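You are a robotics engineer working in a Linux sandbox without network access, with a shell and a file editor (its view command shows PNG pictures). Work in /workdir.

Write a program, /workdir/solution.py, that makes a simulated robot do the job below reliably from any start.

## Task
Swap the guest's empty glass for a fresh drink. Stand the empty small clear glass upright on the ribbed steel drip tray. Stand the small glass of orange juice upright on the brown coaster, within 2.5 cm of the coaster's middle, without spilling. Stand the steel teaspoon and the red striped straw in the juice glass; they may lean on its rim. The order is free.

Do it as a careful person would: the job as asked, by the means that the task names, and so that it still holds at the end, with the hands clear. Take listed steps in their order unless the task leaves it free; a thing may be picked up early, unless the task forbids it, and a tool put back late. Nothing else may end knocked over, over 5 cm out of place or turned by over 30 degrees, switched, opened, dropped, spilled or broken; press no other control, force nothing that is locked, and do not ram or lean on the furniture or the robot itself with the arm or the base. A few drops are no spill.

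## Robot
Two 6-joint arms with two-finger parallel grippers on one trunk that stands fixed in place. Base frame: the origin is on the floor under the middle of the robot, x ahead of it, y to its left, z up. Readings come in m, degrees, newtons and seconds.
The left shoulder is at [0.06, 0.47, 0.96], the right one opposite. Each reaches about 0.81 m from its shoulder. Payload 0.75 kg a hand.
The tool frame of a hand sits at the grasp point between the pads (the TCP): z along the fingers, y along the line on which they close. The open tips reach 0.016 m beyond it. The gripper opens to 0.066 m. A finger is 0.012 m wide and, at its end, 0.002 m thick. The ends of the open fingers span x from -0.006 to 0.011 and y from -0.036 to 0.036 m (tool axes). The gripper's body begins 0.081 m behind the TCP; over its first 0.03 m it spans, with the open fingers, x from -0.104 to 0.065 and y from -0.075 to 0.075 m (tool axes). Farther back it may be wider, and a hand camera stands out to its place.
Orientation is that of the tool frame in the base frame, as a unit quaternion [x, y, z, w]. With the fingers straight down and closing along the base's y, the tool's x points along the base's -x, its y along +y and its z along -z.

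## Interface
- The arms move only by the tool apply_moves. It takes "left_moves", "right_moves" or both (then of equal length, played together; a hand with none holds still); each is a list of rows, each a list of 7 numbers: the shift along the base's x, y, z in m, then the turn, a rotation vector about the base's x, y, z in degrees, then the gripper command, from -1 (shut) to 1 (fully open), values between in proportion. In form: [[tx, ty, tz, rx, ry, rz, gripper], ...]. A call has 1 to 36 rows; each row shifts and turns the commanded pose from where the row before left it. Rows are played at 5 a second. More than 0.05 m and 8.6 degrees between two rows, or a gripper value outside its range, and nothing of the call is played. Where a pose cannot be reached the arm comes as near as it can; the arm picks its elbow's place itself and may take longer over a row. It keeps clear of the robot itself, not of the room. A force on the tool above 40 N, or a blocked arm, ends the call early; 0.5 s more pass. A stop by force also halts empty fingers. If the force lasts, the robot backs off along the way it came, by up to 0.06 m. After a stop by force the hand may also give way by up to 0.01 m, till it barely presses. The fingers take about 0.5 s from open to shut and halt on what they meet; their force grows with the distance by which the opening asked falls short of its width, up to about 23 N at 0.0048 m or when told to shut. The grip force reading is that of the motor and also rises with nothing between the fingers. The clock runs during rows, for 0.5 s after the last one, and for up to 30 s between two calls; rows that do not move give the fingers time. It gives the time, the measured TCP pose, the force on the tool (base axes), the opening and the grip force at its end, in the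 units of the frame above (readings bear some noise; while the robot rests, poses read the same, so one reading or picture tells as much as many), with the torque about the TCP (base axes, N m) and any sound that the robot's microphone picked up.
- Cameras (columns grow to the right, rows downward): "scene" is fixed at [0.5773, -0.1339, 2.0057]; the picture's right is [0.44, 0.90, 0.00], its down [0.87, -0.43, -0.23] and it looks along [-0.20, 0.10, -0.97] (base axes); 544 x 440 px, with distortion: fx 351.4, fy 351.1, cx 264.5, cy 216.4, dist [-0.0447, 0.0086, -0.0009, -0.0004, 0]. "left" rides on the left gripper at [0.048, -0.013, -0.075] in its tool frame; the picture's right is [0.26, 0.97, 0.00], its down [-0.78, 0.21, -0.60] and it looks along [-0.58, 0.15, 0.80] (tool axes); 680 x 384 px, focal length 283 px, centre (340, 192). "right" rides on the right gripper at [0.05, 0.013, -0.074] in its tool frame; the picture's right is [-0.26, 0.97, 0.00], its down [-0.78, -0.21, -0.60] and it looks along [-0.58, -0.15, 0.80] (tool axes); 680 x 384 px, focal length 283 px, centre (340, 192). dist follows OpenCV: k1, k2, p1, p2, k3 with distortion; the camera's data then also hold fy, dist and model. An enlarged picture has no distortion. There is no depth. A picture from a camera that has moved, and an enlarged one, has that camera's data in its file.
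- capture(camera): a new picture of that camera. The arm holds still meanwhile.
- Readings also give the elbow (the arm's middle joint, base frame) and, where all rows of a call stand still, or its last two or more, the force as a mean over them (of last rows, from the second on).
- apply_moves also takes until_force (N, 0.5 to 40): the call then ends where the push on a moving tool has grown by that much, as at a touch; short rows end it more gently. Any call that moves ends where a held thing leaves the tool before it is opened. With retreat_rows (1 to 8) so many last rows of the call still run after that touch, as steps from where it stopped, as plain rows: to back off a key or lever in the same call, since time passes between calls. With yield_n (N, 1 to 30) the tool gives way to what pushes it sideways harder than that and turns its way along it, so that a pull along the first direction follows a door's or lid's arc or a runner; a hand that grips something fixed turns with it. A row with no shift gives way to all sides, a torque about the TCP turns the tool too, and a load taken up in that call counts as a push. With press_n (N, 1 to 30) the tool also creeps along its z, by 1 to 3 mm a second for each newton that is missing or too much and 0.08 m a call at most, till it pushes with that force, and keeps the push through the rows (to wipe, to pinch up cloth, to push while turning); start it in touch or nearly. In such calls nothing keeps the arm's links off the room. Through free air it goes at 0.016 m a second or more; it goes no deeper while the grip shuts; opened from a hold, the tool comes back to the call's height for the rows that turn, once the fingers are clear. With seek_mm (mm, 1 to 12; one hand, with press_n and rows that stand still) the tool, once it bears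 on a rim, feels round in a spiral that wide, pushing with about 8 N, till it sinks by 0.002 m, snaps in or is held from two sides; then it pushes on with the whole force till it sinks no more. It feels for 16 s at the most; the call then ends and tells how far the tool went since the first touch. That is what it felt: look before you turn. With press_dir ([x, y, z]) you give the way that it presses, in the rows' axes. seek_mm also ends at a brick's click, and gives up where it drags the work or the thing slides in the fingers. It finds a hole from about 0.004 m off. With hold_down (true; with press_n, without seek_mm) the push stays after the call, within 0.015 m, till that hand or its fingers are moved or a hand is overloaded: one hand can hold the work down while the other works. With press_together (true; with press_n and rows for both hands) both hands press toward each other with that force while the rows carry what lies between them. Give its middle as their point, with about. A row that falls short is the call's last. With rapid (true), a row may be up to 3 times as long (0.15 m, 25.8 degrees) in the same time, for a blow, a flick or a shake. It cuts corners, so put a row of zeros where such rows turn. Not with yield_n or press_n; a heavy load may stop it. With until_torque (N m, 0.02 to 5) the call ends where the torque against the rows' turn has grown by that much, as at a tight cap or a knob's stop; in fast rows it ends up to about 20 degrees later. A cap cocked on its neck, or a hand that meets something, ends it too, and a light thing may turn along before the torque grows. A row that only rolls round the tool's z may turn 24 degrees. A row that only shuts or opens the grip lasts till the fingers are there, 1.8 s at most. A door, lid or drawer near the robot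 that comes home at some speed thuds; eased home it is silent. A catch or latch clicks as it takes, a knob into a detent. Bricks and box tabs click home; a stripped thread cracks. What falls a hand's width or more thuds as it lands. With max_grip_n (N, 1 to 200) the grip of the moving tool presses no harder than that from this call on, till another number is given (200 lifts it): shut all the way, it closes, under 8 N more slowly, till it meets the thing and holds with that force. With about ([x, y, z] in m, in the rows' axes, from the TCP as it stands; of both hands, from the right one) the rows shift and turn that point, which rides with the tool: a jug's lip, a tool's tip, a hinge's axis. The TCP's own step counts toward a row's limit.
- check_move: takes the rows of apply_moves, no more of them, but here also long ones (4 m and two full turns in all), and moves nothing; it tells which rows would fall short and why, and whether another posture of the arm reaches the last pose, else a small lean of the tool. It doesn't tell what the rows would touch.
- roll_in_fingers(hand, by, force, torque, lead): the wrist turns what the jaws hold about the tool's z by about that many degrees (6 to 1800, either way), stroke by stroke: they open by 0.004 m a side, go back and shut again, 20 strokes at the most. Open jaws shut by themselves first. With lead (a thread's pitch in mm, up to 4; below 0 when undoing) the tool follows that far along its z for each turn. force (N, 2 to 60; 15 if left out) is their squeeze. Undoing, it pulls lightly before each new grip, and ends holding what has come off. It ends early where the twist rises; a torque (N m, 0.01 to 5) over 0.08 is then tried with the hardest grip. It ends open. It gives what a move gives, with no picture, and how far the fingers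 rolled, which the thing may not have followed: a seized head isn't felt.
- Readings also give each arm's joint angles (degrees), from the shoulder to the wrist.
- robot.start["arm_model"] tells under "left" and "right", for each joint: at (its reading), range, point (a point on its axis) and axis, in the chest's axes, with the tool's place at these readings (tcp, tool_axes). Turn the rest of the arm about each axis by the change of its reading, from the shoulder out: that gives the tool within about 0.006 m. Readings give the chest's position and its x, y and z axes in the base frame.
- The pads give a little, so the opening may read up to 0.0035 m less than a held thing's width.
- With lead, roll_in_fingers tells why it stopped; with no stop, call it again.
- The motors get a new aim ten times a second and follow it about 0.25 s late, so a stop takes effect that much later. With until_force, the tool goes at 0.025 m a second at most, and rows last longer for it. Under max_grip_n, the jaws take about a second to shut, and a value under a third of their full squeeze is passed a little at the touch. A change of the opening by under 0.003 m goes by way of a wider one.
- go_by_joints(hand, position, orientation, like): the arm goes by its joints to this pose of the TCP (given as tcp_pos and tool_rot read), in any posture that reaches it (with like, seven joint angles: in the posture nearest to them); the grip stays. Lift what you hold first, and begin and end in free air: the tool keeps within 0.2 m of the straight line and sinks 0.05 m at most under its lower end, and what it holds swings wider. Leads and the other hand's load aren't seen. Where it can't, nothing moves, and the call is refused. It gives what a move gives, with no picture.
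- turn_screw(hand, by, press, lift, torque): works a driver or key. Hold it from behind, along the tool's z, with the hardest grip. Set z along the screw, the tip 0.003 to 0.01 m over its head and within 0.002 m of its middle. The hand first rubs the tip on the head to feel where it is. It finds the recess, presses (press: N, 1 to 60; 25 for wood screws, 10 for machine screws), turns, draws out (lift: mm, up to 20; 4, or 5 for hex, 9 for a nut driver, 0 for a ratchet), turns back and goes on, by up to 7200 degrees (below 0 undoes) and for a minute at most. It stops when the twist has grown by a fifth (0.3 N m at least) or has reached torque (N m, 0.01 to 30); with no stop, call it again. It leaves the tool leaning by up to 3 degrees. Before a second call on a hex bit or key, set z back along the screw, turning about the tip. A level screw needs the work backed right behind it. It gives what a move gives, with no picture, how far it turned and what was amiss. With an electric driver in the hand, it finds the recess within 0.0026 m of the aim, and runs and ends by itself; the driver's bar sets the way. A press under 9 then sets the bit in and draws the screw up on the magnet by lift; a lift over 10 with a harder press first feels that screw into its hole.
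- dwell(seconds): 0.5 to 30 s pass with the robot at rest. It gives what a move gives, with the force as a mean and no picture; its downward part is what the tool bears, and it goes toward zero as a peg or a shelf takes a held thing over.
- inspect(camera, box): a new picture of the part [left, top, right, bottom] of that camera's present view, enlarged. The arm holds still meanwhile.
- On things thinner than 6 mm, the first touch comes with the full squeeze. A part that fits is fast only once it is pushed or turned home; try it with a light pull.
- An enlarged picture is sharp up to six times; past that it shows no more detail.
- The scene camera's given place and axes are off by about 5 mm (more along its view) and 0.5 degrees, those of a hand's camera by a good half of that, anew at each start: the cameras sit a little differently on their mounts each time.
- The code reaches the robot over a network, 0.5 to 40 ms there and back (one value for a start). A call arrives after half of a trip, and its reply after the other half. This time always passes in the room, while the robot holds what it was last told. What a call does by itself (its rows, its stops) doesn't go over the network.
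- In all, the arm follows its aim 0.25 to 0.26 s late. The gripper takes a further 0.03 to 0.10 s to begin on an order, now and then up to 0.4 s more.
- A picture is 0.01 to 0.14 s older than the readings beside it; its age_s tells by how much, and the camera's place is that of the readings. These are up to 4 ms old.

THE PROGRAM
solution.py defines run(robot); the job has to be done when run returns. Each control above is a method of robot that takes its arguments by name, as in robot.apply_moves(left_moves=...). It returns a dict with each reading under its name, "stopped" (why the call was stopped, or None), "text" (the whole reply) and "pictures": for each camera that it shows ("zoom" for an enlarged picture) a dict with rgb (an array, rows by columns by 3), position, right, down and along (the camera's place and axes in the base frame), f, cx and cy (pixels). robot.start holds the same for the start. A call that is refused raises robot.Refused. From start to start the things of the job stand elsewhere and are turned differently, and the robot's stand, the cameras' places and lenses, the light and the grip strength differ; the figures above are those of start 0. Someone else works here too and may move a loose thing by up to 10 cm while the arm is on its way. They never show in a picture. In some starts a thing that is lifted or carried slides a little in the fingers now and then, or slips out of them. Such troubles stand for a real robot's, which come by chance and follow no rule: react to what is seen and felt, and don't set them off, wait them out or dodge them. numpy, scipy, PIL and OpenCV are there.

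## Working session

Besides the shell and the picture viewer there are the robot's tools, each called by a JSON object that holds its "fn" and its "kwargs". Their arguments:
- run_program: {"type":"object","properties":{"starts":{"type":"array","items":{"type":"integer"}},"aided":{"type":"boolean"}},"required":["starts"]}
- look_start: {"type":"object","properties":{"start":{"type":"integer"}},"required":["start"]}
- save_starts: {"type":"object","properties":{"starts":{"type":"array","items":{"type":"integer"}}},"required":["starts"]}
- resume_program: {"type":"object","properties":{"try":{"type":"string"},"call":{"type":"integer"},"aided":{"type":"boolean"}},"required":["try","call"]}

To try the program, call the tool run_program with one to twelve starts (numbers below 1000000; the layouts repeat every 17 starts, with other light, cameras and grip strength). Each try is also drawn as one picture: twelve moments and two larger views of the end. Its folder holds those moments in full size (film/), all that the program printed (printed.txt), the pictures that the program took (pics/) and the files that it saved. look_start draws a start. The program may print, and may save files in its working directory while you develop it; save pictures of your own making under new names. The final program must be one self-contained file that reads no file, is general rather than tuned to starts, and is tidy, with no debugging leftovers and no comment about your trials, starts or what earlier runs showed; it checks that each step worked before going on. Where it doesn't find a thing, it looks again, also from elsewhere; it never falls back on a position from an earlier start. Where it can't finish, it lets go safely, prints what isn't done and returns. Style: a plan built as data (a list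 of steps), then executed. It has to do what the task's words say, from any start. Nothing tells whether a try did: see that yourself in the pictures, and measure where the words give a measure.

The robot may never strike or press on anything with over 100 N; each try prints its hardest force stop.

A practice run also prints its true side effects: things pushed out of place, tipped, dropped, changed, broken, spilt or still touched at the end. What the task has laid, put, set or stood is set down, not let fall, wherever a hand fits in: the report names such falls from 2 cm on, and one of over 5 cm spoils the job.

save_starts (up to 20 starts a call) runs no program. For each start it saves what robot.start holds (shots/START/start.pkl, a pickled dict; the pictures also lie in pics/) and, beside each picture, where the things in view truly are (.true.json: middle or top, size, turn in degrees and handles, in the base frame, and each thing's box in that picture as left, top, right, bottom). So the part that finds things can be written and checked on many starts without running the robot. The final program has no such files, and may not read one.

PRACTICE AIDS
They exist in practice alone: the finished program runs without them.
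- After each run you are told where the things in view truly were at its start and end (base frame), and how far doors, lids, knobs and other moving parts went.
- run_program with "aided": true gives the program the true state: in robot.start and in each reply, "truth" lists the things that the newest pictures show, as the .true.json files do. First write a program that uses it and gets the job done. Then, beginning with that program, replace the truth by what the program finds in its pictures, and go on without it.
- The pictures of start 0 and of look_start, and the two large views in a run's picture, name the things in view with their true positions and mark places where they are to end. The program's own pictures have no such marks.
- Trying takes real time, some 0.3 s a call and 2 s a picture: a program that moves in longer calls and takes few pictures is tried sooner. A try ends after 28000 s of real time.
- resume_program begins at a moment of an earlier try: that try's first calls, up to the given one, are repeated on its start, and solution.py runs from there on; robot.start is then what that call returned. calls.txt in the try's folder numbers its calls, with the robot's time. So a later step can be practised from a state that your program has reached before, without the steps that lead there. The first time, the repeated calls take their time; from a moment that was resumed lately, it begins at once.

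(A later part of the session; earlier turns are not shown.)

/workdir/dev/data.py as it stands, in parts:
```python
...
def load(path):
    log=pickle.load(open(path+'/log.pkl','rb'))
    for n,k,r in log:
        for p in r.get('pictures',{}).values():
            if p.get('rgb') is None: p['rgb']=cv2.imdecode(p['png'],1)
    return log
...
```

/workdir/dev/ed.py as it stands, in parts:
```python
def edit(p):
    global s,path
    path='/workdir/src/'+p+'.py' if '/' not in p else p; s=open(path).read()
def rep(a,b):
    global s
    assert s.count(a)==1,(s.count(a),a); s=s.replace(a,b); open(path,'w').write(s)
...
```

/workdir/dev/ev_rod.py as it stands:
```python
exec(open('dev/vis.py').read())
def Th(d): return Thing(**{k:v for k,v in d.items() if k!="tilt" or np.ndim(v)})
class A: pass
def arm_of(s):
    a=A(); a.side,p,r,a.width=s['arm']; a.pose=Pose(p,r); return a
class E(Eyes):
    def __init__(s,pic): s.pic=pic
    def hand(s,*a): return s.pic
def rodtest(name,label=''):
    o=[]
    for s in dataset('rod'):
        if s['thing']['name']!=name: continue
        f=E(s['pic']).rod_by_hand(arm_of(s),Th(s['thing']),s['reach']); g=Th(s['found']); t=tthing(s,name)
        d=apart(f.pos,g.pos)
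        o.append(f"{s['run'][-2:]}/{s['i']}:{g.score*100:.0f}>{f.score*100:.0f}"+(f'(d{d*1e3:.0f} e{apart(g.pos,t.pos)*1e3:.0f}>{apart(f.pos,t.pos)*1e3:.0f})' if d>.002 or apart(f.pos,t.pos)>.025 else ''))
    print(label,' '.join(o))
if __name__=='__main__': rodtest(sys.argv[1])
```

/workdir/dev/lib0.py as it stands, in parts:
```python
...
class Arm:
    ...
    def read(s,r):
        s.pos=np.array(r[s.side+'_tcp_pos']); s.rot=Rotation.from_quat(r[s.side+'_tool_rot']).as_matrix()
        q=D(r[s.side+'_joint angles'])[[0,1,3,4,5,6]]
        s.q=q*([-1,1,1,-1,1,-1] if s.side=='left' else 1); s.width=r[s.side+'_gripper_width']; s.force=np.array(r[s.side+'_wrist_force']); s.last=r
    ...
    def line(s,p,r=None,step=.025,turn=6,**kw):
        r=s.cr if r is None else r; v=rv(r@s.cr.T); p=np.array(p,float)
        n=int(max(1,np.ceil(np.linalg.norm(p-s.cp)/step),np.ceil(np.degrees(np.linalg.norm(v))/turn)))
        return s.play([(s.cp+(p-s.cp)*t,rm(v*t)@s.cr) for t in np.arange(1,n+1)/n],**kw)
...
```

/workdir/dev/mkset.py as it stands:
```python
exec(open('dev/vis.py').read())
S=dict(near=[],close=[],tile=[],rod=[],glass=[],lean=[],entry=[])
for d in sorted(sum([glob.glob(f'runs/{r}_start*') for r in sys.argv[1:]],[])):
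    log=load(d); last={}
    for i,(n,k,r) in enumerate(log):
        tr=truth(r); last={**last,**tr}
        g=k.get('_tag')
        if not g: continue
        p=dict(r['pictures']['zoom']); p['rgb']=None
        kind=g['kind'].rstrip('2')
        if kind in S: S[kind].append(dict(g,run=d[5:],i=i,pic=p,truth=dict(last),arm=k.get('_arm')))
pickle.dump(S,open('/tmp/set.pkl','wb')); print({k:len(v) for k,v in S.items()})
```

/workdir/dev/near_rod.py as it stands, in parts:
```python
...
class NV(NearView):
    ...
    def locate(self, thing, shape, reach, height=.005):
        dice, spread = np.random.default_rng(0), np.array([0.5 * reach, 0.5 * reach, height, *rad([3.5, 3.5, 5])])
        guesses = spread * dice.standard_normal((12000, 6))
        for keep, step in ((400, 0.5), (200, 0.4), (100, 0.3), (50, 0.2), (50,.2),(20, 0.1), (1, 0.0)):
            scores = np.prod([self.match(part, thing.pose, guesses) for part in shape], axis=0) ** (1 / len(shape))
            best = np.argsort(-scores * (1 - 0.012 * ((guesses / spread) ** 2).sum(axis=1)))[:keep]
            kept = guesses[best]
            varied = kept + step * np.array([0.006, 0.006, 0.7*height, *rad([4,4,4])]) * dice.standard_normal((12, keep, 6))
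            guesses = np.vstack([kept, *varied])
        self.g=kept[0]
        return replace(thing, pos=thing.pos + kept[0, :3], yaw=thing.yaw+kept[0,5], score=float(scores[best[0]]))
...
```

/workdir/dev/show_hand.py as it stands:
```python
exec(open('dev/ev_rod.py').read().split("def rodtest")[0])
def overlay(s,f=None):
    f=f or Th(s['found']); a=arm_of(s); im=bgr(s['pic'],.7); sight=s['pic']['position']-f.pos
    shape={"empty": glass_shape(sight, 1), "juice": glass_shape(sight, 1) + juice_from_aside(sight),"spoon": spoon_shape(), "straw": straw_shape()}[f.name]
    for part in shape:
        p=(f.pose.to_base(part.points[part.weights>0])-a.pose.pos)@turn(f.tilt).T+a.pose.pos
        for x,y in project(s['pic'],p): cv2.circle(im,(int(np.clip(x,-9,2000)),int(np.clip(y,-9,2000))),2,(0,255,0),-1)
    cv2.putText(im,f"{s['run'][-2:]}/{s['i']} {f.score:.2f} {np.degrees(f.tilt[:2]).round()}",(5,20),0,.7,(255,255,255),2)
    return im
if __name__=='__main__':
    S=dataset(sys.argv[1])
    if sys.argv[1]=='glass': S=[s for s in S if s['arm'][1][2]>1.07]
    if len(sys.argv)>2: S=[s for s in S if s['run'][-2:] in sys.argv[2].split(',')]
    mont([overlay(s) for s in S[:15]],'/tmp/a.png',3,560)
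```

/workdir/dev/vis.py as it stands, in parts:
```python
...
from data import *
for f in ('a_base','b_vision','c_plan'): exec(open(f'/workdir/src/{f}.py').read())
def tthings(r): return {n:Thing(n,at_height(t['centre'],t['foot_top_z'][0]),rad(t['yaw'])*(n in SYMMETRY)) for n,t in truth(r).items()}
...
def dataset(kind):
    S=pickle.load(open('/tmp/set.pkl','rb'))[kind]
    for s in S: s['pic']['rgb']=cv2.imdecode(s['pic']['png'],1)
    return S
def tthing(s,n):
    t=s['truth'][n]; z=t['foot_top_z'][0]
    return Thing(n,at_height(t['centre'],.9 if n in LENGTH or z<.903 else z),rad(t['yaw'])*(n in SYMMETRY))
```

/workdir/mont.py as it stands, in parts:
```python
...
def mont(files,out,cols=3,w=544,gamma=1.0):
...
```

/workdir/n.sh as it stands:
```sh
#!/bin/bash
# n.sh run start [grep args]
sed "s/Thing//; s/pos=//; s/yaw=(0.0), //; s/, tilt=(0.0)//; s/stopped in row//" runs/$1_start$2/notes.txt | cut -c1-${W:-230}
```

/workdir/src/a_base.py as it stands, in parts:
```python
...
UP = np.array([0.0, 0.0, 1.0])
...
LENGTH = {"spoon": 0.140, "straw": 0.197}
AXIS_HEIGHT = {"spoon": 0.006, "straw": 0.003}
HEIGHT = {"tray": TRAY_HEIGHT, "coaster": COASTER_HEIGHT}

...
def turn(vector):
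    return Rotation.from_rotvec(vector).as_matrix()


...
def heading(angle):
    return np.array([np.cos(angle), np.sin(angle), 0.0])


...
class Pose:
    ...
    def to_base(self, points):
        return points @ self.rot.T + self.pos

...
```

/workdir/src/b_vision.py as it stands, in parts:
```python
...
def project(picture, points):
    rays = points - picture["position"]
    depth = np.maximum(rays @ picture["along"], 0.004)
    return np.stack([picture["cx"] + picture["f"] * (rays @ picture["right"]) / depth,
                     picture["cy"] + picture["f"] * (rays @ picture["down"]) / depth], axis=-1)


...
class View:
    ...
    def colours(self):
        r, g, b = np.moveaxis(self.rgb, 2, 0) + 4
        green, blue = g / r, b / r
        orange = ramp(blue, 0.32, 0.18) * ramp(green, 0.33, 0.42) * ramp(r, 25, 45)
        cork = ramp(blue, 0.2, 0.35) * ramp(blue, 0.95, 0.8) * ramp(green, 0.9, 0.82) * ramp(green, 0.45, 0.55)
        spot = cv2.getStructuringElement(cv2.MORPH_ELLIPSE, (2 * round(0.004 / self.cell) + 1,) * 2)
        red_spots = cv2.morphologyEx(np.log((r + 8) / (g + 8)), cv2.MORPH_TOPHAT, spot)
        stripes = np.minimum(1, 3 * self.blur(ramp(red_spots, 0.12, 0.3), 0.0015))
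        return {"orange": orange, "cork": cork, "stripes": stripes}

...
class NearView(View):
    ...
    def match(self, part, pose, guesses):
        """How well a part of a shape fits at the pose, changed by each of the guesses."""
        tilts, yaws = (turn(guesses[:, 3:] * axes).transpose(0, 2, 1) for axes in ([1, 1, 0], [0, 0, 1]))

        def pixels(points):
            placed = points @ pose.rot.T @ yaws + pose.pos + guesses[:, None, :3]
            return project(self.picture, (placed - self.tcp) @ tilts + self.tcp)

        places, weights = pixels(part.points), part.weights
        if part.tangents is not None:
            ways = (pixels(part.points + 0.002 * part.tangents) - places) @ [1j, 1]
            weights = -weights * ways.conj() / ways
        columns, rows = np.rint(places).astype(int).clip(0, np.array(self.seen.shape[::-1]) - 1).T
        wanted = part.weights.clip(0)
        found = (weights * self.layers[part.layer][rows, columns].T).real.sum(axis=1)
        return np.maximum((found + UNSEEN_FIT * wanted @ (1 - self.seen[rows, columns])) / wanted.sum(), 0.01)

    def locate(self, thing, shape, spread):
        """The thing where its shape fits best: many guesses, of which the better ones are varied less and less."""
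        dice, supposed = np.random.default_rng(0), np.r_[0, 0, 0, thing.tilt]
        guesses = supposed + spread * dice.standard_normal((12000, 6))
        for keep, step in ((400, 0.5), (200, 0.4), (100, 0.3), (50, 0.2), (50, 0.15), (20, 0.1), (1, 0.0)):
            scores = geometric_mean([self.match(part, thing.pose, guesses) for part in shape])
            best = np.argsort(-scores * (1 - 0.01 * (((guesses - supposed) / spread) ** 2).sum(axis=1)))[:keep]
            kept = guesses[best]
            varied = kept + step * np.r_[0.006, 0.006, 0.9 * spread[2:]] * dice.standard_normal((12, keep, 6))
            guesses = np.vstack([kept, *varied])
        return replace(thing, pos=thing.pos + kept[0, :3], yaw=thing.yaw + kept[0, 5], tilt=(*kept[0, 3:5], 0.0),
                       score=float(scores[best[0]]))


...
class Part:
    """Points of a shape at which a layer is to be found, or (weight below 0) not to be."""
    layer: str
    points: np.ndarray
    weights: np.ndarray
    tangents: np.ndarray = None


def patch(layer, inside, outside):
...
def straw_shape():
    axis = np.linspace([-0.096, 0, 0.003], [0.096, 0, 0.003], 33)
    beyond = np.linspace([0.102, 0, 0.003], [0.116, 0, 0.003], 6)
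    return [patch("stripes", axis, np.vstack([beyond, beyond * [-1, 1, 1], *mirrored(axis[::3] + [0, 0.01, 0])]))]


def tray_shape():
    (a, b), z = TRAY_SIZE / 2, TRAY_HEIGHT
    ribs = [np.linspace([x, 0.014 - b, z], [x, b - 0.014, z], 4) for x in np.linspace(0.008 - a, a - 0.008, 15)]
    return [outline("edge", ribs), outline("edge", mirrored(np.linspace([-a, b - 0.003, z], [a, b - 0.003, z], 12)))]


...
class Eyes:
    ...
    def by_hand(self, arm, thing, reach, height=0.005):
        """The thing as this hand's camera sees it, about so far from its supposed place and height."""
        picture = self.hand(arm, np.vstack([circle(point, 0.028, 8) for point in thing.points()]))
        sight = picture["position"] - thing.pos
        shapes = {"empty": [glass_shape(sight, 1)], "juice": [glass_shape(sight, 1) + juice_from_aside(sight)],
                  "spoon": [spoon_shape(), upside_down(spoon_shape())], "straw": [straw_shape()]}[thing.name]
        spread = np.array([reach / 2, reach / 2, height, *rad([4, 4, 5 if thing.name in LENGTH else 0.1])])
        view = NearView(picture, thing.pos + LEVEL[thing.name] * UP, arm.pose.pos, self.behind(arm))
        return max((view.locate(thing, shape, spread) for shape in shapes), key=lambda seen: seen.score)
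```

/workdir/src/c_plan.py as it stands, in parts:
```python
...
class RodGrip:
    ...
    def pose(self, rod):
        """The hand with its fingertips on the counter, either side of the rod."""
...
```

```bash
cd /workdir && W=330 ./n.sh 011 56 | grep -n -A16 "rod straw" | cut -c1-330 | head -30; grep -n "hand Thing('juice'" runs/011_start56/notes.txt | cut -c1-250
```

```text
71:[152 240s c72] rod straw right flip False pitch 20 roll 0 from 0.160
72-[154 248s c72] hand ('straw', ([ 0.609, -0.358 ,  0.899]), yaw=(0.021), score=0.883, tilt=((-0.023), (0.032), 0.0)) tcp [0.487, -0.343, 0.968] miss [-4, -5, 11] w 65.6 | true [0.594, -0.365, 0.903] yaw -2.0 tilt 0 z [0.9, 0.906]
73-[156 250s c73] hand ('straw', ([ 0.612, -0.359,  0.896]), yaw=(0.028), score=0.849, tilt=((-0.027), (0.075), 0.0)) tcp [0.516, -0.36, 0.959] miss [-1, 0, 1] w 65.6 | true [0.594, -0.365, 0.903] yaw -2.0 tilt 0 z [0.9, 0.906]
74-[162 256s c73] touched nominal z 0.917 tcp [0.547, -0.362, 0.92] miss [0, 0, 0] w 30.4 | true [0.594, -0.365, 0.903] yaw -2.0 tilt 0 z [0.9, 0.906]
75-[163 256s c73] near ('straw', ([ 0.602, -0.357,  0.902]), yaw=(0.023), score=0.850, tilt=((-0.046), (0.117), 0.0)) off [-0.010  0.002  0.    ] tcp [0.547, -0.362, 0.92] miss [0, 0, 0] w 30.4 | true [0.594, -0.365, 0.903] yaw -2.0 tilt 0 z [0.9, 0.906]
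76-[170 262s c73] touched nominal z 0.917 tcp [0.537, -0.36, 0.92] miss [0, 0, 0] w 30.2 | true [0.594, -0.365, 0.903] yaw -2.0 tilt 0 z [0.9, 0.906]
77-[171 262s c74] near ('straw', ([ 0.602, -0.357,  0.902]), yaw=(0.009), score=0.875, tilt=((-0.075), (0.138), 0.0)) off [-0.000  0.001 -0.000] tcp [0.537, -0.36, 0.92] miss [0, 0, 0] w 30.2 | true [0.594, -0.365, 0.903] yaw -2.0 tilt 0 z [0.9, 0.906]
78-[172 264s c74] shut tcp [0.538, -0.36, 0.92] miss [1, 0, 0] w 4.5 | true [0.594, -0.369, 0.903] yaw -5.0 tilt 12 z [0.899, 0.907]
79-[173 265s c74] lifted tcp [0.538, -0.359, 0.943] miss [2, 0, -4] w 4.5 | true [0.595, -0.366, 0.926] yaw -4.0 tilt 12 z [0.922, 0.93] | mine [0.6, -0.357, 0.919] yaw 2 el 9 footz 0.904
80-[177 276s c74] entry tcp [0.468, -0.069, 1.157] miss [0, 1, -1] w 4.5 | true [0.47, -0.053, 1.096] yaw 123.0 tilt 81 z [1.012, 1.18] | mine [0.477, -0.043, 1.096] yaw 102 el 66 footz 1.006
81-[178 276s c74] still ('juice', ([4.770e-01, 2.428e-17, 9.060e-01]), score=1.644, tilt=(0.0, 0.0, 0.0)) | true [0.468, -0.008, 0.949] yaw 43.0 tilt 0 z [0.906, 0.991]
82-[180 279s c74] final tcp [0.464, -0.056, 1.066] miss [-1, -1, 3] w 4.5 | true [0.47, -0.044, 1.006] yaw 118.0 tilt 84 z [0.921, 1.09] | mine [0.473, -0.03, 1.006] yaw 101 el 66 footz 0.916
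83-[181 280s c74] released tcp [0.462, -0.054, 1.064] miss [-2, 1, 0] w 24.3 | true [0.474, -0.045, 1.0] yaw 117.0 tilt 78 z [0.92, 1.081]
84-[183 289s c74] parked tcp [0.266, -0.647, 1.131] miss [-1, -4, 11] w 24.3 | true [0.474, -0.045, 1.0] yaw 117.0 tilt 78 z [0.92, 1.081]
85-[184 289s c75] look ('tray', ([0.62 , 0.228, 0.9  ]), yaw=(1.535), score=1.593, tilt=(0.0, 0.0, 0.0)) | true [0.612, 0.231, 0.905] yaw 88.0 tilt 0 z [0.9, 0.911]
86-[185 289s c75] look ('coaster', ([ 0.47 , -0.005,  0.9  ]), score=1.901, tilt=(0.0, 0.0, 0.0)) | true [0.461, -0.014, 0.903] yaw -90.0 tilt 0 z [0.9, 0.906]
87-[186 289s c75] look ('juice', ([0.475, 0.001, 0.906]), score=1.833, tilt=(0.0, 0.0, 0.0)) | true [0.467, -0.007, 0.949] yaw 43.0 tilt 0 z [0.906, 0.991]
22:[54 81s c40] hand Thing('juice', pos=([ 0.581, -0.151,  0.899]), yaw=(0.000), score=0.828, tilt=((-0.082), (-0.035), 0.0)) tcp [0.557, -0.166, 1.019] miss [0, 1, -11] w 65.9 | true [0.577, -0.159, 0.943] yaw 12.0 tilt 0 z [0.9, 0.985]
49:[112 170s c57] hand Thing('juice', pos=([0.468 , 0.009, 0.904]), yaw=(0.000), score=0.835, tilt=((-0.110), (-0.008), 0.0)) tcp [0.483, 0.002, 1.1] miss [1, 3, -9] w 65.6 | true [0.468, -0.008, 0.949] yaw 43.0 tilt 0 z [0.906, 0.991]
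50:[114 173s c58] hand Thing('juice', pos=([0.469, 0.014, 0.905]), yaw=(0.000), score=0.871, tilt=((-0.151), (-0.013), 0.0)) tcp [0.491, 0.008, 1.106] miss [0, 1, -3] w 65.6 | true [0.468, -0.008, 0.949] yaw 43.0 tilt 0 z [0.906, 0.991]
69:[150 238s c70] hand Thing('juice', pos=([0.467, 0.006, 0.904]), yaw=(-0.000), score=0.729, tilt=((-0.074), (-0.027), 0.0)) tcp [0.498, -0.069, 1.158] miss [0, 3, -4] w 65.6 | true [0.468, -0.008, 0.949] yaw 43.0 tilt 0 z [0.906, 0.991]
70:[152 240s c72] hand Thing('juice', pos=([0.461, 0.010, 0.907]), yaw=(-0.000), score=0.759, tilt=((-0.096), (-0.057), 0.0)) tcp [0.497, -0.067, 1.147] miss [2, 3, -8] w 65.6 | true [0.468, -0.008, 0.949] yaw 43.0 tilt 0 z [0.906, 0.991]
```

```bash
cd /workdir && cat > /tmp/v1.py <<'E'
exec(open('dev/show_hand.py').read().split("if __name__")[0])
S=[s for s in dataset('near')+dataset('rod') if s['thing']['name']=='straw' and s['run'][-2:] in ('56','61')]
S.sort(key=lambda s:(s['run'],s['i']))
mont([overlay(s) for s in S[:8]],'/tmp/a.png',2,680)
print([ (s['run'],s['i'],s['pic']['f']) for s in S])
log=load('runs/011_start56'); print(log[171][2]['truth'])
E
python3 /tmp/v1.py
```

```text
[('011_start56', 154, 444.4), ('011_start56', 156, 424.4), ('011_start56', 163, 376.0), ('011_start56', 171, 374.3), ('011_start61', 176, 392.3), ('011_start61', 178, 383.9), ('011_start61', 185, 386.7), ('011_start61', 193, 390.3), ('011_start61', 219, 496.1), ('011_start61', 221, 487.1), ('011_start61', 230, 433.4), ('011_start61', 239, 436.3)]
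[{'name': 'small glass', 'centre': [0.612, 0.21, 0.954], 'size': [0.078, 0.076, 0.085], 'yaw': -78.0, 'tilt': 0, 'foot_top_z': [0.911, 0.996]}, {'name': 'steel drip tray', 'centre': [0.612, 0.231, 0.905], 'size': [0.16, 0.19, 0.011], 'yaw': 88.0, 'tilt': 0, 'foot_top_z': [0.9, 0.911]}, {'name': 'small glass', 'centre': [0.468, -0.008, 0.949], 'size': [0.078, 0.076, 0.085], 'yaw': 43.0, 'tilt': 0, 'foot_top_z': [0.906, 0.991]}, {'name': 'coaster', 'centre': [0.461, -0.014, 0.903], 'size': [0.1, 0.1, 0.006], 'yaw': -90.0, 'tilt': 0, 'foot_top_z': [0.9, 0.906]}, {'name': 'teaspoon', 'centre': [0.484, -0.005, 0.97], 'size': [0.14, 0.029, 0.014], 'yaw': -173.0, 'tilt': 55, 'foot_top_z': [0.908, 1.032], 'handles': [[0.495, -0.004, 0.986]]}, {'name': 'small glass', 'top': [0.468, -0.008, 0.914], 'size': [0.041, 0.041], 'yaw': 43.0}, {'name': 'paper straw', 'centre': [0.594, -0.365, 0.903], 'size': [0.197, 0.006, 0.006], 'yaw': -2.0, 'tilt': 0, 'foot_top_z': [0.9, 0.906]}]
```

View /tmp/a.png

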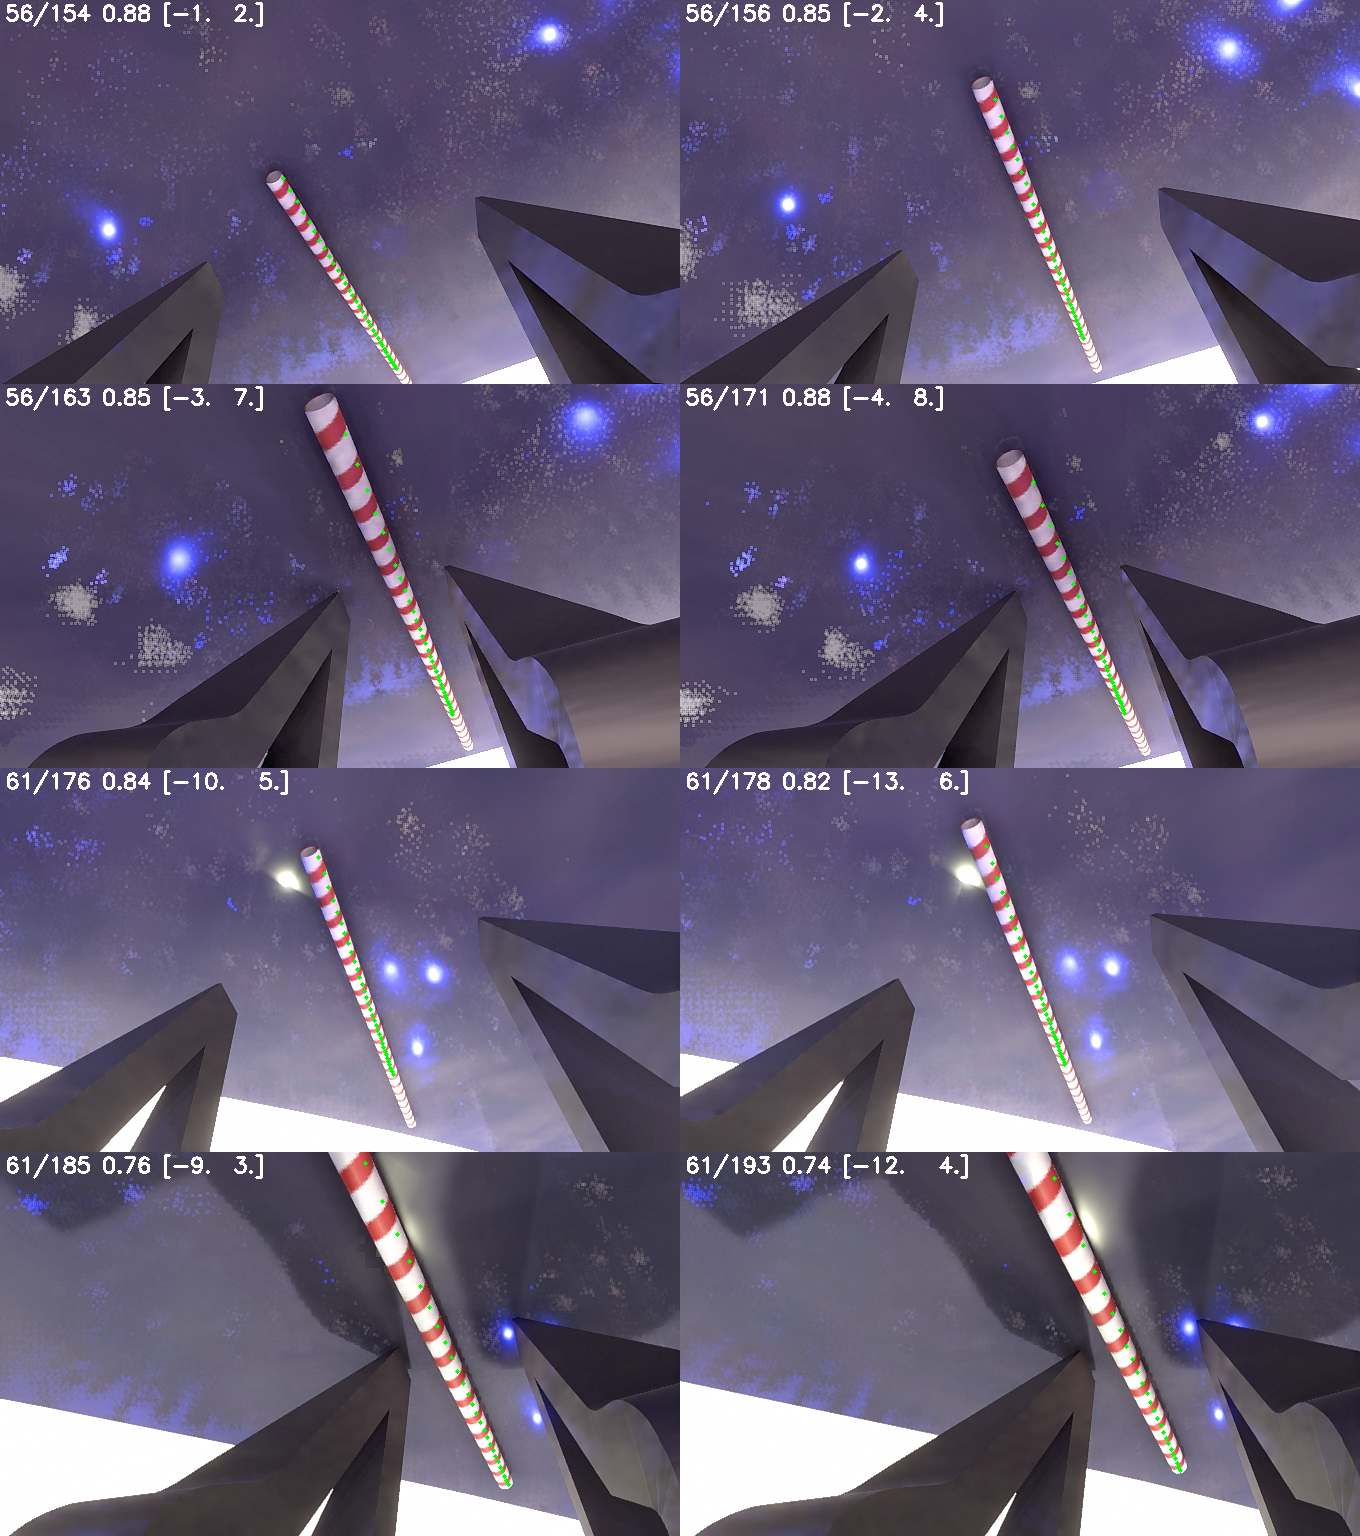

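```bash
cd /workdir && W=260 ./n.sh 010 61 | grep -E "rod |hand \('s|lifted|entry|TROUBLE|released|shut" | tail -32 | cut -c1-260
```

```text
[450 528s c185] shut tcp [0.64, 0.175, 0.986] miss [0, -3, 2] w 5.5 | true [0.627, 0.141, 0.954] yaw 165.0 tilt 19 z [0.9, 1.009]
[451 530s c186] lifted tcp [0.636, 0.178, 0.996] miss [2, 0, -12] w 4.2 | true [0.626, 0.15, 0.954] yaw 165.0 tilt 6 z [0.908, 1.001]
[481 542s c205] TROUBLE no arm can take the spoon to the juice | true [0.616, 0.047, 0.905] yaw 93.0 tilt 174 z [0.891, 0.919]
[481 542s c210] rod straw right flip False pitch -35 roll 0 from 0.134
[483 571s c210] hand ('straw', ([ 0.599, -0.280,  0.9       ]), yaw=(0.942), score=0.819) tcp [0.611, -0.251, 0.944] miss [-3, 0, -9] w 66.0 | true [0.595, -0.288, 0.903] yaw -128.0 tilt 67 z [0.899, 0.907]
[485 572s c210] hand ('straw', ([ 0.598, -0.283,  0.9       ]), yaw=(0.942), score=0.814) tcp [0.622, -0.251, 0.954] miss [1, 0, 1] w 66.0 | true [0.595, -0.288, 0.903] yaw -128.0 tilt 67 z [0.899, 0.907]
[498 582s c210] shut tcp [0.614, -0.261, 0.913] miss [0, 0, 0] w 4.5 | true [0.594, -0.288, 0.903] yaw -128.0 tilt 67 z [0.899, 0.907]
[499 584s c210] lifted tcp [0.614, -0.259, 0.941] miss [0, 2, -6] w 4.5 | true [0.594, -0.286, 0.932] yaw -128.0 tilt 68 z [0.926, 0.937] | mine [0.598, -0.281, 0.928] yaw -126 el -1 footz 0.930
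[515 600s c216] TROUBLE no arm can take the spoon to the juice | true [0.616, 0.047, 0.905] yaw 93.0 tilt 174 z [0.891, 0.919]
[516 600s c216] rod straw left flip False pitch 30 roll 0 from 0.160
[518 612s c217] hand ('straw', ([ 0.441, -0.042,  0.9       ]), yaw=(1.535), score=0.593) tcp [0.448, 0.038, 0.951] miss [-1, 1, -4] w 66.0 | true [0.443, -0.074, 0.903] yaw -92.0 tilt 67 z [0.899, 0.907]
[520 613s c217] hand ('straw', ([ 0.439, -0.043,  0.9       ]), yaw=(1.535), score=0.513) tcp [0.447, 0.058, 0.949] miss [2, 0, -6] w 66.0 | true [0.443, -0.074, 0.903] yaw -92.0 tilt 67 z [0.899, 0.907]
[529 621s c217] shut tcp [0.443, 0.023, 0.914] miss [1, 0, 2] w 0.2 | true [0.443, -0.075, 0.903] yaw -92.0 tilt 67 z [0.899, 0.907]
[530 623s c217] lifted tcp [0.443, 0.024, 0.941] miss [1, -1, -5] w 0.2 | true [0.443, -0.075, 0.903] yaw -92.0 tilt 67 z [0.899, 0.907] | mine [0.441, -0.043, 0.926] yaw -92 el 1 footz 0.924
[530 623s c217] TROUBLE the fingers missed the straw | true [0.443, -0.075, 0.903] yaw -92.0 tilt 67 z [0.899, 0.907]
[538 629s c223] TROUBLE no arm can take the spoon to the juice | true [0.616, 0.047, 0.905] yaw 93.0 tilt 174 z [0.891, 0.919]
[539 629s c224] rod straw left flip False pitch 30 roll 0 from 0.160
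[541 643s c224] hand ('straw', ([ 0.440, -0.055,  0.9       ]), yaw=(1.535), score=0.586) tcp [0.446, 0.036, 0.946] miss [-3, 0, -9] w 66.3 | true [0.443, -0.075, 0.903] yaw -92.0 tilt 67 z [0.899, 0.907]
[543 644s c224] hand ('straw', ([ 0.440, -0.055,  0.9       ]), yaw=(1.535), score=0.570) tcp [0.443, 0.047, 0.946] miss [-2, 3, -10] w 66.3 | true [0.443, -0.075, 0.903] yaw -92.0 tilt 67 z [0.899, 0.907]
[553 653s c224] shut tcp [0.442, 0.012, 0.912] miss [-1, 0, 1] w 4.5 | true [0.445, -0.076, 0.904] yaw -91.0 tilt 69 z [0.899, 0.908]
[554 654s c224] lifted tcp [0.444, 0.011, 0.944] miss [0, -1, -3] w 4.5 | true [0.445, -0.076, 0.934] yaw -92.0 tilt 69 z [0.928, 0.94] | mine [0.441, -0.056, 0.929] yaw -92 el 1 footz 0.928
[557 664s c225] entry tcp [0.536, 0.128, 1.164] miss [1, -1, 1] w 4.5 | true [0.586, 0.128, 1.084] yaw 10.0 tilt 116 z [0.994, 1.173] | mine [0.564, 0.135, 1.101] yaw 40 el 63 footz 1.013
[561 669s c225] released tcp [0.543, 0.139, 1.066] miss [-1, 2, -3] w 24.4 | true [0.561, 0.086, 0.904] yaw -23.0 tilt 162 z [0.899, 0.91]
[582 675s c235] TROUBLE no arm can take the spoon to the juice | true [0.616, 0.047, 0.905] yaw 93.0 tilt 174 z [0.892, 0.919]
[583 675s c235] rod straw left flip False pitch 30 roll 0 from 0.160
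[585 691s c236] hand ('straw', ([0.555, 0.075, 0.9       ]), yaw=(-0.453), score=0.727) tcp [0.467, 0.148, 0.951] miss [0, 2, -4] w 65.9 | true [0.561, 0.086, 0.904] yaw -23.0 tilt 162 z [0.899, 0.91]
[587 692s c236] hand ('straw', ([0.560, 0.075, 0.9       ]), yaw=(-0.418), score=0.731) tcp [0.466, 0.12, 0.952] miss [0, 1, -3] w 65.9 | true [0.561, 0.086, 0.904] yaw -23.0 tilt 162 z [0.899, 0.91]
[593 698s c236] shut tcp [0.499, 0.103, 0.923] miss [0, 0, 0] w 4.7 | true [0.563, 0.09, 0.907] yaw -21.0 tilt 162 z [0.901, 0.913]
[594 699s c236] lifted tcp [0.5, 0.102, 0.942] miss [2, -1, -4] w 4.7 | true [0.564, 0.088, 0.926] yaw -21.0 tilt 162 z [0.921, 0.931] | mine [0.562, 0.074, 0.928] yaw -24 el 1 footz 0.927
[597 707s c236] entry tcp [0.529, 0.091, 1.163] miss [1, -1, -1] w 4.7 | true [0.556, 0.104, 1.104] yaw 44.0 tilt 107 z [1.012, 1.196] | mine [0.556, 0.098, 1.1] yaw 41 el 63 footz 1.012
[601 712s c236] released tcp [0.536, 0.101, 1.071] miss [-1, 1, 1] w 24.4 | true [0.568, 0.112, 0.994] yaw 48.0 tilt 122 z [0.913, 1.075]
[609 718s c243] TROUBLE no arm can take the spoon to the juice | true [0.618, 0.051, 0.905] yaw 92.0 tilt 174 z [0.89, 0.92]
```

```bash
cd /workdir && python3 dev/mkset.py 009 010 011 && cat > /tmp/v2.py <<'E'
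exec(open('dev/show_hand.py').read().split("if __name__")[0])
S=[s for s in dataset('rod') if s['thing']['name']=='straw']
print(len(S)); seen=set(); ims=[]
for s in S:
    if s['run'] in seen: continue
    seen.add(s['run']); im=bgr(s['pic'],.8); cv2.putText(im,f"{s['run']}/{s['i']}",(5,20),0,.7,(255,255,0),2); ims.append(im)
mont(ims[:20],'/tmp/a.png',4,420)
E
python3 /tmp/v2.py
```

```text
{'near': 21, 'close': 977, 'tile': 158, 'rod': 170, 'glass': 151, 'lean': 37, 'entry': 22}
82
```

View /tmp/a.png

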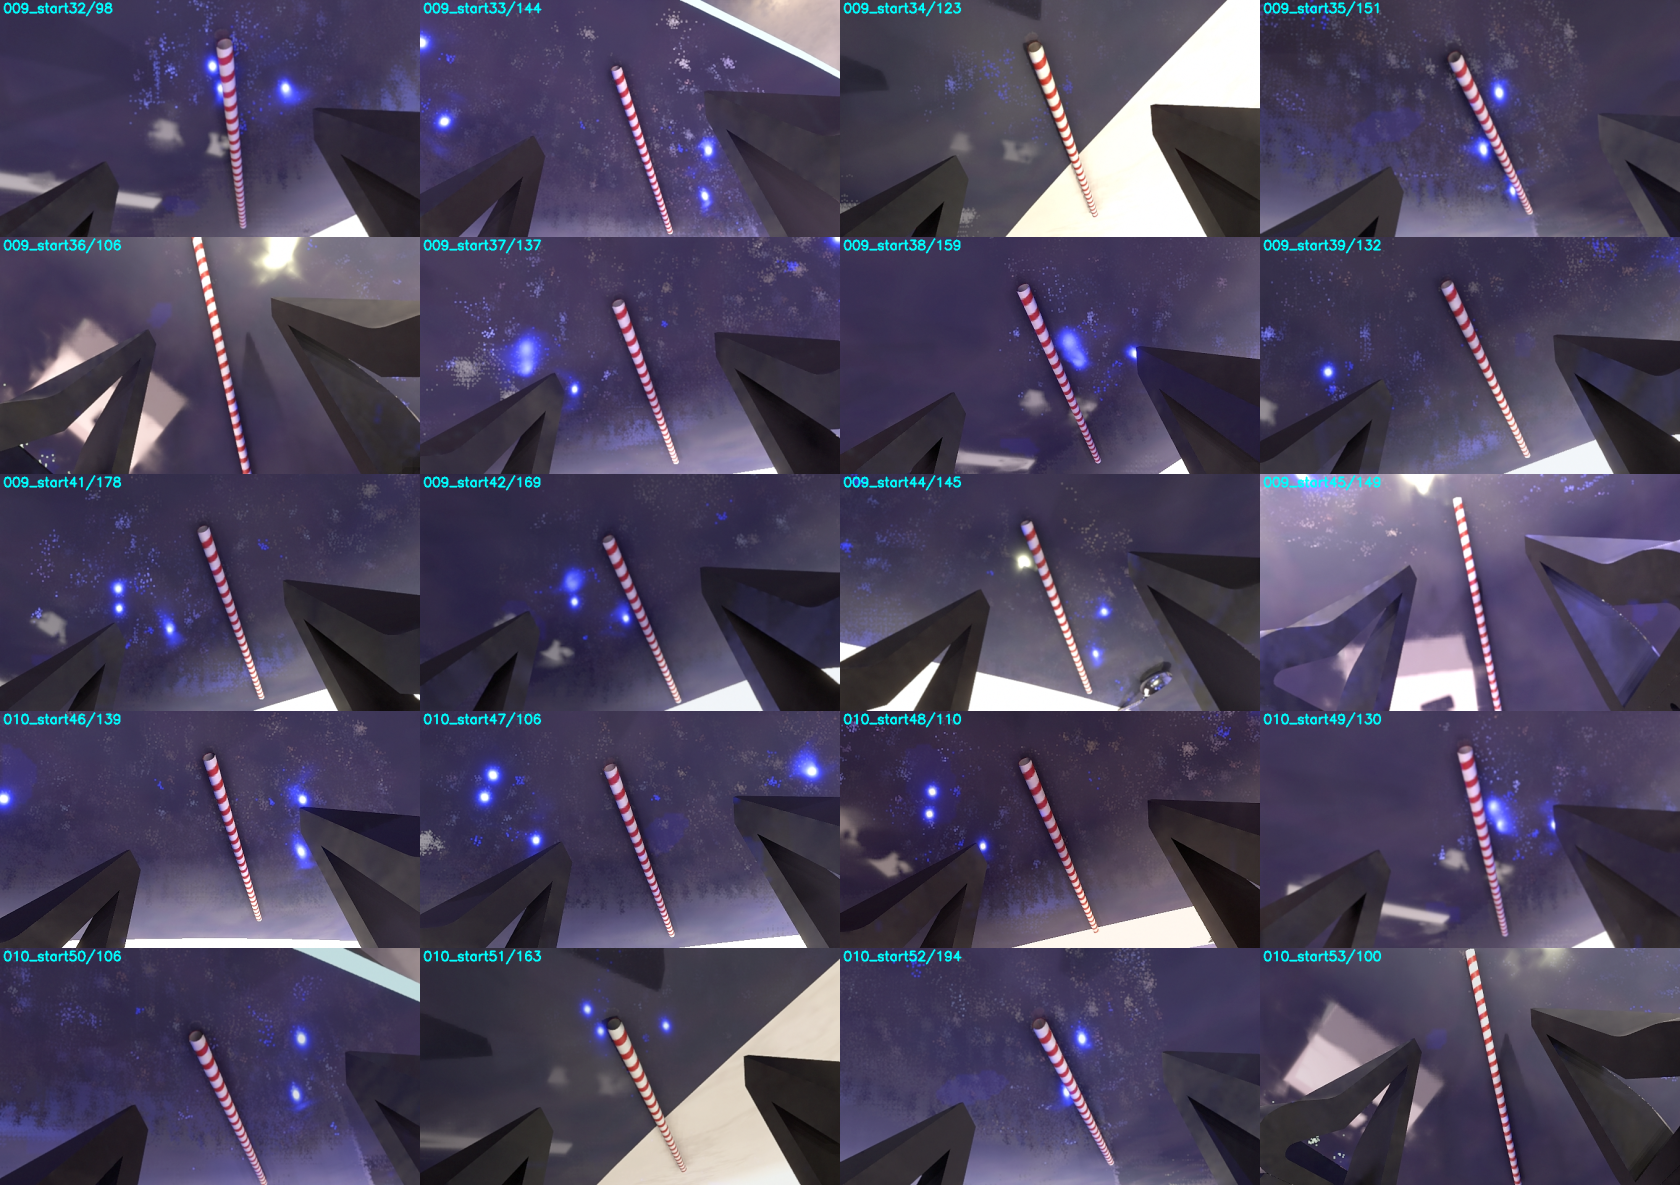

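```bash
cd /workdir && cat > /tmp/v3.py <<'E'
exec(open('dev/show_hand.py').read().split("if __name__")[0])
from scipy.signal import find_peaks
from scipy.optimize import least_squares
S=[s for s in dataset('rod') if s['thing']['name']=='straw' and (s['run'][-2:],s['i']) in (('32',98),('37',137),('46',139),('49',130),('41',178),('35',151))]
ims=[]
for s in S:
    rgb=s['pic']['rgb'].astype(np.float32); red=np.log((rgb[...,0]+8)/(rgb[...,1]+8))
    m=(red>.45)&(rgb[...,0]>80); 
    f=Th(s['found']); ax=f.pose.to_base(np.linspace([-.1,0,.003],[.1,0,.003],2)); p=project(s['pic'],ax)
    if p[0,1]>p[1,1]: p=p[::-1]
    ys,xs=np.nonzero(m); P=np.c_[xs,ys]; u=(p[1]-p[0])/np.linalg.norm(p[1]-p[0]); n=np.array([-u[1],u[0]]); P=P[abs((P-p[0])@n)<25]
    c=P.mean(0); u=np.linalg.svd(P-c,full_matrices=False)[2][0]; u*=np.sign(u[1]); n=np.array([-u[1],u[0]])
    t=np.arange(-200,330,.25); w=np.arange(-20,20,.25)
    G=(c+t[None,:,None]*u+w[:,None,None]*n).astype(np.float32)
    strip=cv2.remap(s['pic']['rgb'],G,None,cv2.INTER_CUBIC); prof=cv2.remap(red,G[76:84],None,cv2.INTER_LINEAR).mean(0)
    pk=find_peaks(prof,prominence=.12)[0]; pk=pk[prof[pk]>.15]; k=np.arange(len(pk))
    r=least_squares(lambda a:(a[0]*k+a[1])/(a[2]*k+1)-pk,[100,pk[0],.1]); a=r.x
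    im=np.ascontiguousarray(strip[...,::-1])
    for j in np.arange(-2,24,1.):
        x=int((a[0]*j+a[1])/(a[2]*j+1)); cv2.line(im,(x,130),(x,150),(0,255,0),1); cv2.putText(im,str(int(j)),(x-8,20),0,.45,(0,255,255),1)
    print(s['run'],len(pk),np.abs(r.fun).max()/4); ims.append(im[:,150:2050])
cv2.imwrite('/tmp/a.png',np.vstack(ims))
E
python3 /tmp/v3.py
```

```text
009_start32 23 1.7630468318581904
009_start35 24 10.344783219759734
009_start37 23 1.692019321580517
009_start41 23 1.8547495290043798
010_start46 24 12.4524820146151
010_start49 23 1.502624189357519
```

View /tmp/a.png

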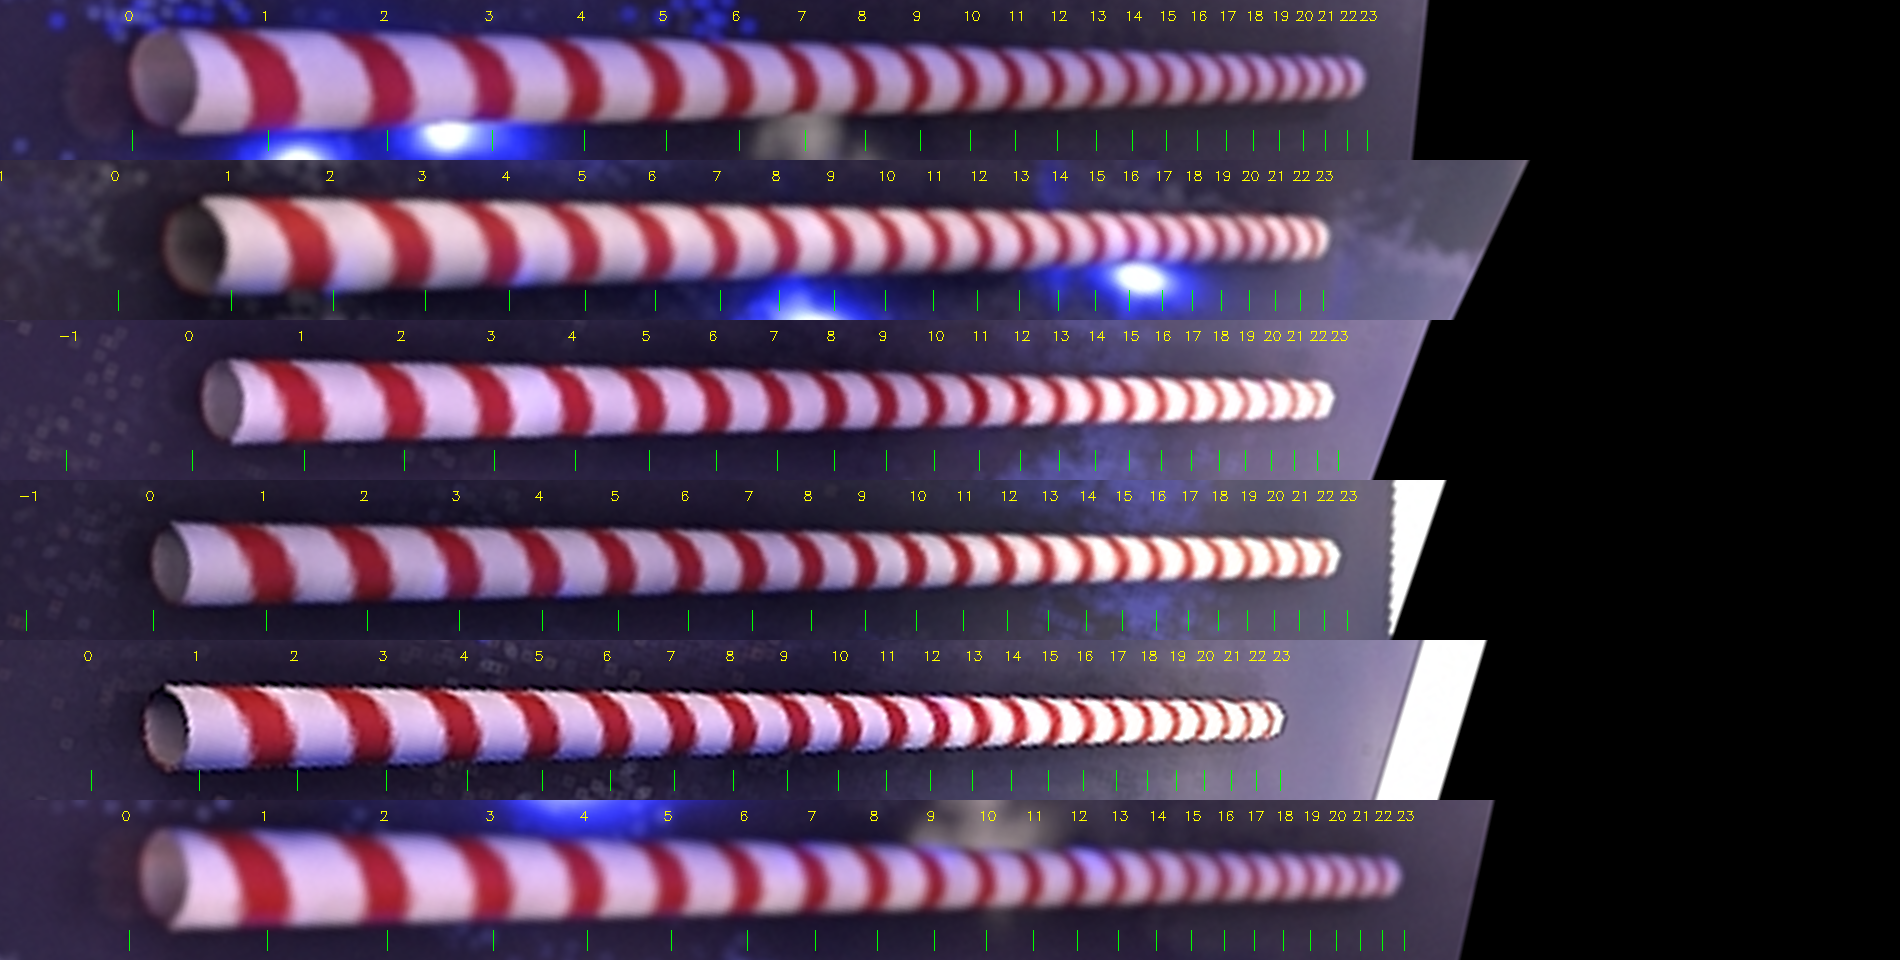

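```bash
cd /workdir && cat dev/ed.py && cat > /tmp/p1.py <<'E'
exec(open('/workdir/dev/ed.py').read()); edit('b_vision')
rep('''        return {"orange": orange, "cork": cork, "stripes": stripes}''','''        bands = red_spots / (cv2.dilate(red_spots, spot) + 0.05)
        return {"orange": orange, "cork": cork, "stripes": stripes, "bands": bands}''')
rep('''        found = (weights * self.layers[part.layer][rows, columns].T).real.sum(axis=1)
''','''        found = weights * self.layers[part.layer][rows, columns].T
        found = found.real.sum(axis=1) if part.wave is None else abs(found @ part.wave)
''')
rep('''        dice, supposed = np.random.default_rng(0), np.r_[0, 0, 0, thing.tilt]
        guesses = supposed + spread * dice.standard_normal((12000, 6))
''','''        dice = np.random.default_rng(0)
        guesses = spread * dice.standard_normal((12000, 6))
''')
rep('''(((guesses - supposed) / spread) ** 2)''','''((guesses / spread) ** 2)''')
rep('''    """Points of a shape at which a layer is to be found, or (weight below 0) not to be."""
''','''    """Points of a shape at which a layer is to be found, or (weight below 0) not to be.

    With tangents, edges are to run that way. With a wave, the layer is to rise and fall with it, in any phase.
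    """
''')
rep('''    tangents: np.ndarray = None
''','''    tangents: np.ndarray = None
    wave: np.ndarray = None
''')
rep('''def tray_shape():''','''def straw_bands():
    """The straw's evenly spaced bands, which tell how far off it is and how it slopes."""
    turns = (np.arange(4 * STRAW_BANDS) + 0.5) / 4
    back = np.outer(turns / STRAW_BANDS - 0.5, [LENGTH["straw"], 0, 0]) + 0.006 * UP
    return [Part("bands", back, np.ones(len(turns)), wave=np.pi * np.exp(2j * np.pi * turns))]


def tray_shape():''')
rep('''"straw": [straw_shape()]}''','''"straw": [straw_shape() + straw_bands()]}''')
edit('a_base')
rep('''HEIGHT = {"tray"''','''STRAW_BANDS = 22
HEIGHT = {"tray"''')
E
python3 /tmp/p1.py && cat > dev/ev_straw.py <<'E'
exec(open('dev/ev_rod.py').read().split("def rodtest")[0])
import time
S=[s for s in dataset('rod')+dataset('near') if s['thing']['name']=='straw' and s['run'][:3] in sys.argv[1].split(',')]
S.sort(key=lambda s:(s['run'],s['i'])); t0=time.time(); line=''; last=None
for s in S:
    t=Th(s['thing']); a=arm_of(s); near=s['kind']=='near'; tr=tthing(s,'straw')
    f=E(s['pic']).by_hand(a,t,s.get('reach',.04),*([.0015] if near else [])); s['new']=f
    u=heading(f.yaw); u=u*np.sign(-u@a.pose.rot[:,0]); side=np.cross(UP,u)
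    c=(f.pos-a.pose.pos)@turn(f.tilt).T+a.pose.pos
    if s['run']!=last: print(line); line=s['run'][-2:]+' '+a.side[0]; last=s['run']
    line+=f" |{'N' if near else ''}{s['i']} {f.score*100:.0f} t{np.degrees(np.array(f.tilt)@side):.1f} a{(f.pos-tr.pos)@u*1e3:.0f} z{(f.pos[2]-.9)*1e3:.0f}"
print(line,(time.time()-t0)/len(S))
E
python3 dev/ev_straw.py 011,010
```

```text
def edit(p):
    global s,path
    path='/workdir/src/'+p+'.py' if '/' not in p else p; s=open(path).read()
def rep(a,b):
    global s
    assert s.count(a)==1,(s.count(a),a); s=s.replace(a,b); open(path,'w').write(s)
def between(a,b,new):
    global s
    i=s.index(a); j=s.index(b,i); s=s[:i]+new+s[j:]; open(path,'w').write(s)

46 r |139 76 t3.4 a-2 z-3 |141 76 t3.1 a-2 z-4
47 r |106 80 t-0.6 a-2 z-3
48 r |110 80 t-0.1 a1 z-2 |112 80 t-0.1 a-1 z-2
49 r |130 72 t0.6 a2 z1 |132 73 t-0.2 a3 z-1
50 r |106 73 t-0.9 a-1 z6 |108 72 t-1.8 a1 z2
51 r |163 68 t-0.0 a4 z0 |183 67 t1.0 a-9 z4 |218 67 t0.5 a-3 z3 |264 58 t0.8 a-10 z3 |302 58 t0.5 a1 z2 |304 67 t0.2 a0 z3
52 r |194 71 t2.0 a-7 z-4
53 r |100 79 t1.1 a-0 z-0 |102 75 t0.8 a-3 z1 |104 71 t0.7 a-9 z-1 |134 71 t-0.9 a13 z1 |136 71 t-1.3 a14 z1
54 r |129 81 t-0.9 a3 z-2 |131 81 t-1.6 a2 z-3 |152 71 t1.4 a2 z-3 |184 69 t0.8 a0 z-6
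55 r |140 76 t0.2 a0 z2 |142 76 t-0.6 a5 z-1
56 r |165 75 t-2.2 a15 z-3
61 r |483 68 t-1.0 a-4 z-4 |485 68 t-0.4 a-1 z-3 |518 54 t4.1 a-10 z-7 |520 46 t4.0 a-30 z-8 |541 53 t4.4 a-5 z-6 |543 51 t4.2 a-5 z-4 |585 58 t-3.2 a-7 z-1 |587 60 t-3.7 a-1 z0
33 r |113 76 t-1.3 a-3 z0 |115 77 t-1.6 a1 z1 |N123 70 t-0.9 a-1 z2
50 r |116 73 t-2.2 a2 z2 |118 74 t-1.3 a-0 z5 |N125 66 t-1.3 a-1 z4
51 r |146 75 t0.2 a0 z1 |148 72 t-0.1 a1 z0 |N155 61 t-0.1 a-3 z2
54 r |133 81 t-0.8 a3 z-2 |N142 74 t-1.2 a6 z-1 |171 74 t2.4 a-3 z-5 |173 68 t1.9 a-3 z-5 |N182 55 t2.7 a-1 z-3
56 r |154 72 t-2.0 a7 z-1 |156 71 t-1.9 a9 z-2 |N163 65 t-1.0 a10 z-0 |N171 66 t-1.0 a4 z1
61 r |176 65 t1.5 a-0 z-2 |178 65 t1.1 a7 z-3 |N185 59 t0.8 a15 z-1 |N193 52 t1.2 a26 z0 |219 66 t3.4 a-2 z-7 |221 68 t3.7 a3 z-4 |N230 58 t3.1 a5 z-7 |N239 54 t2.8 a-1 z-6 1.2495211901203278
```

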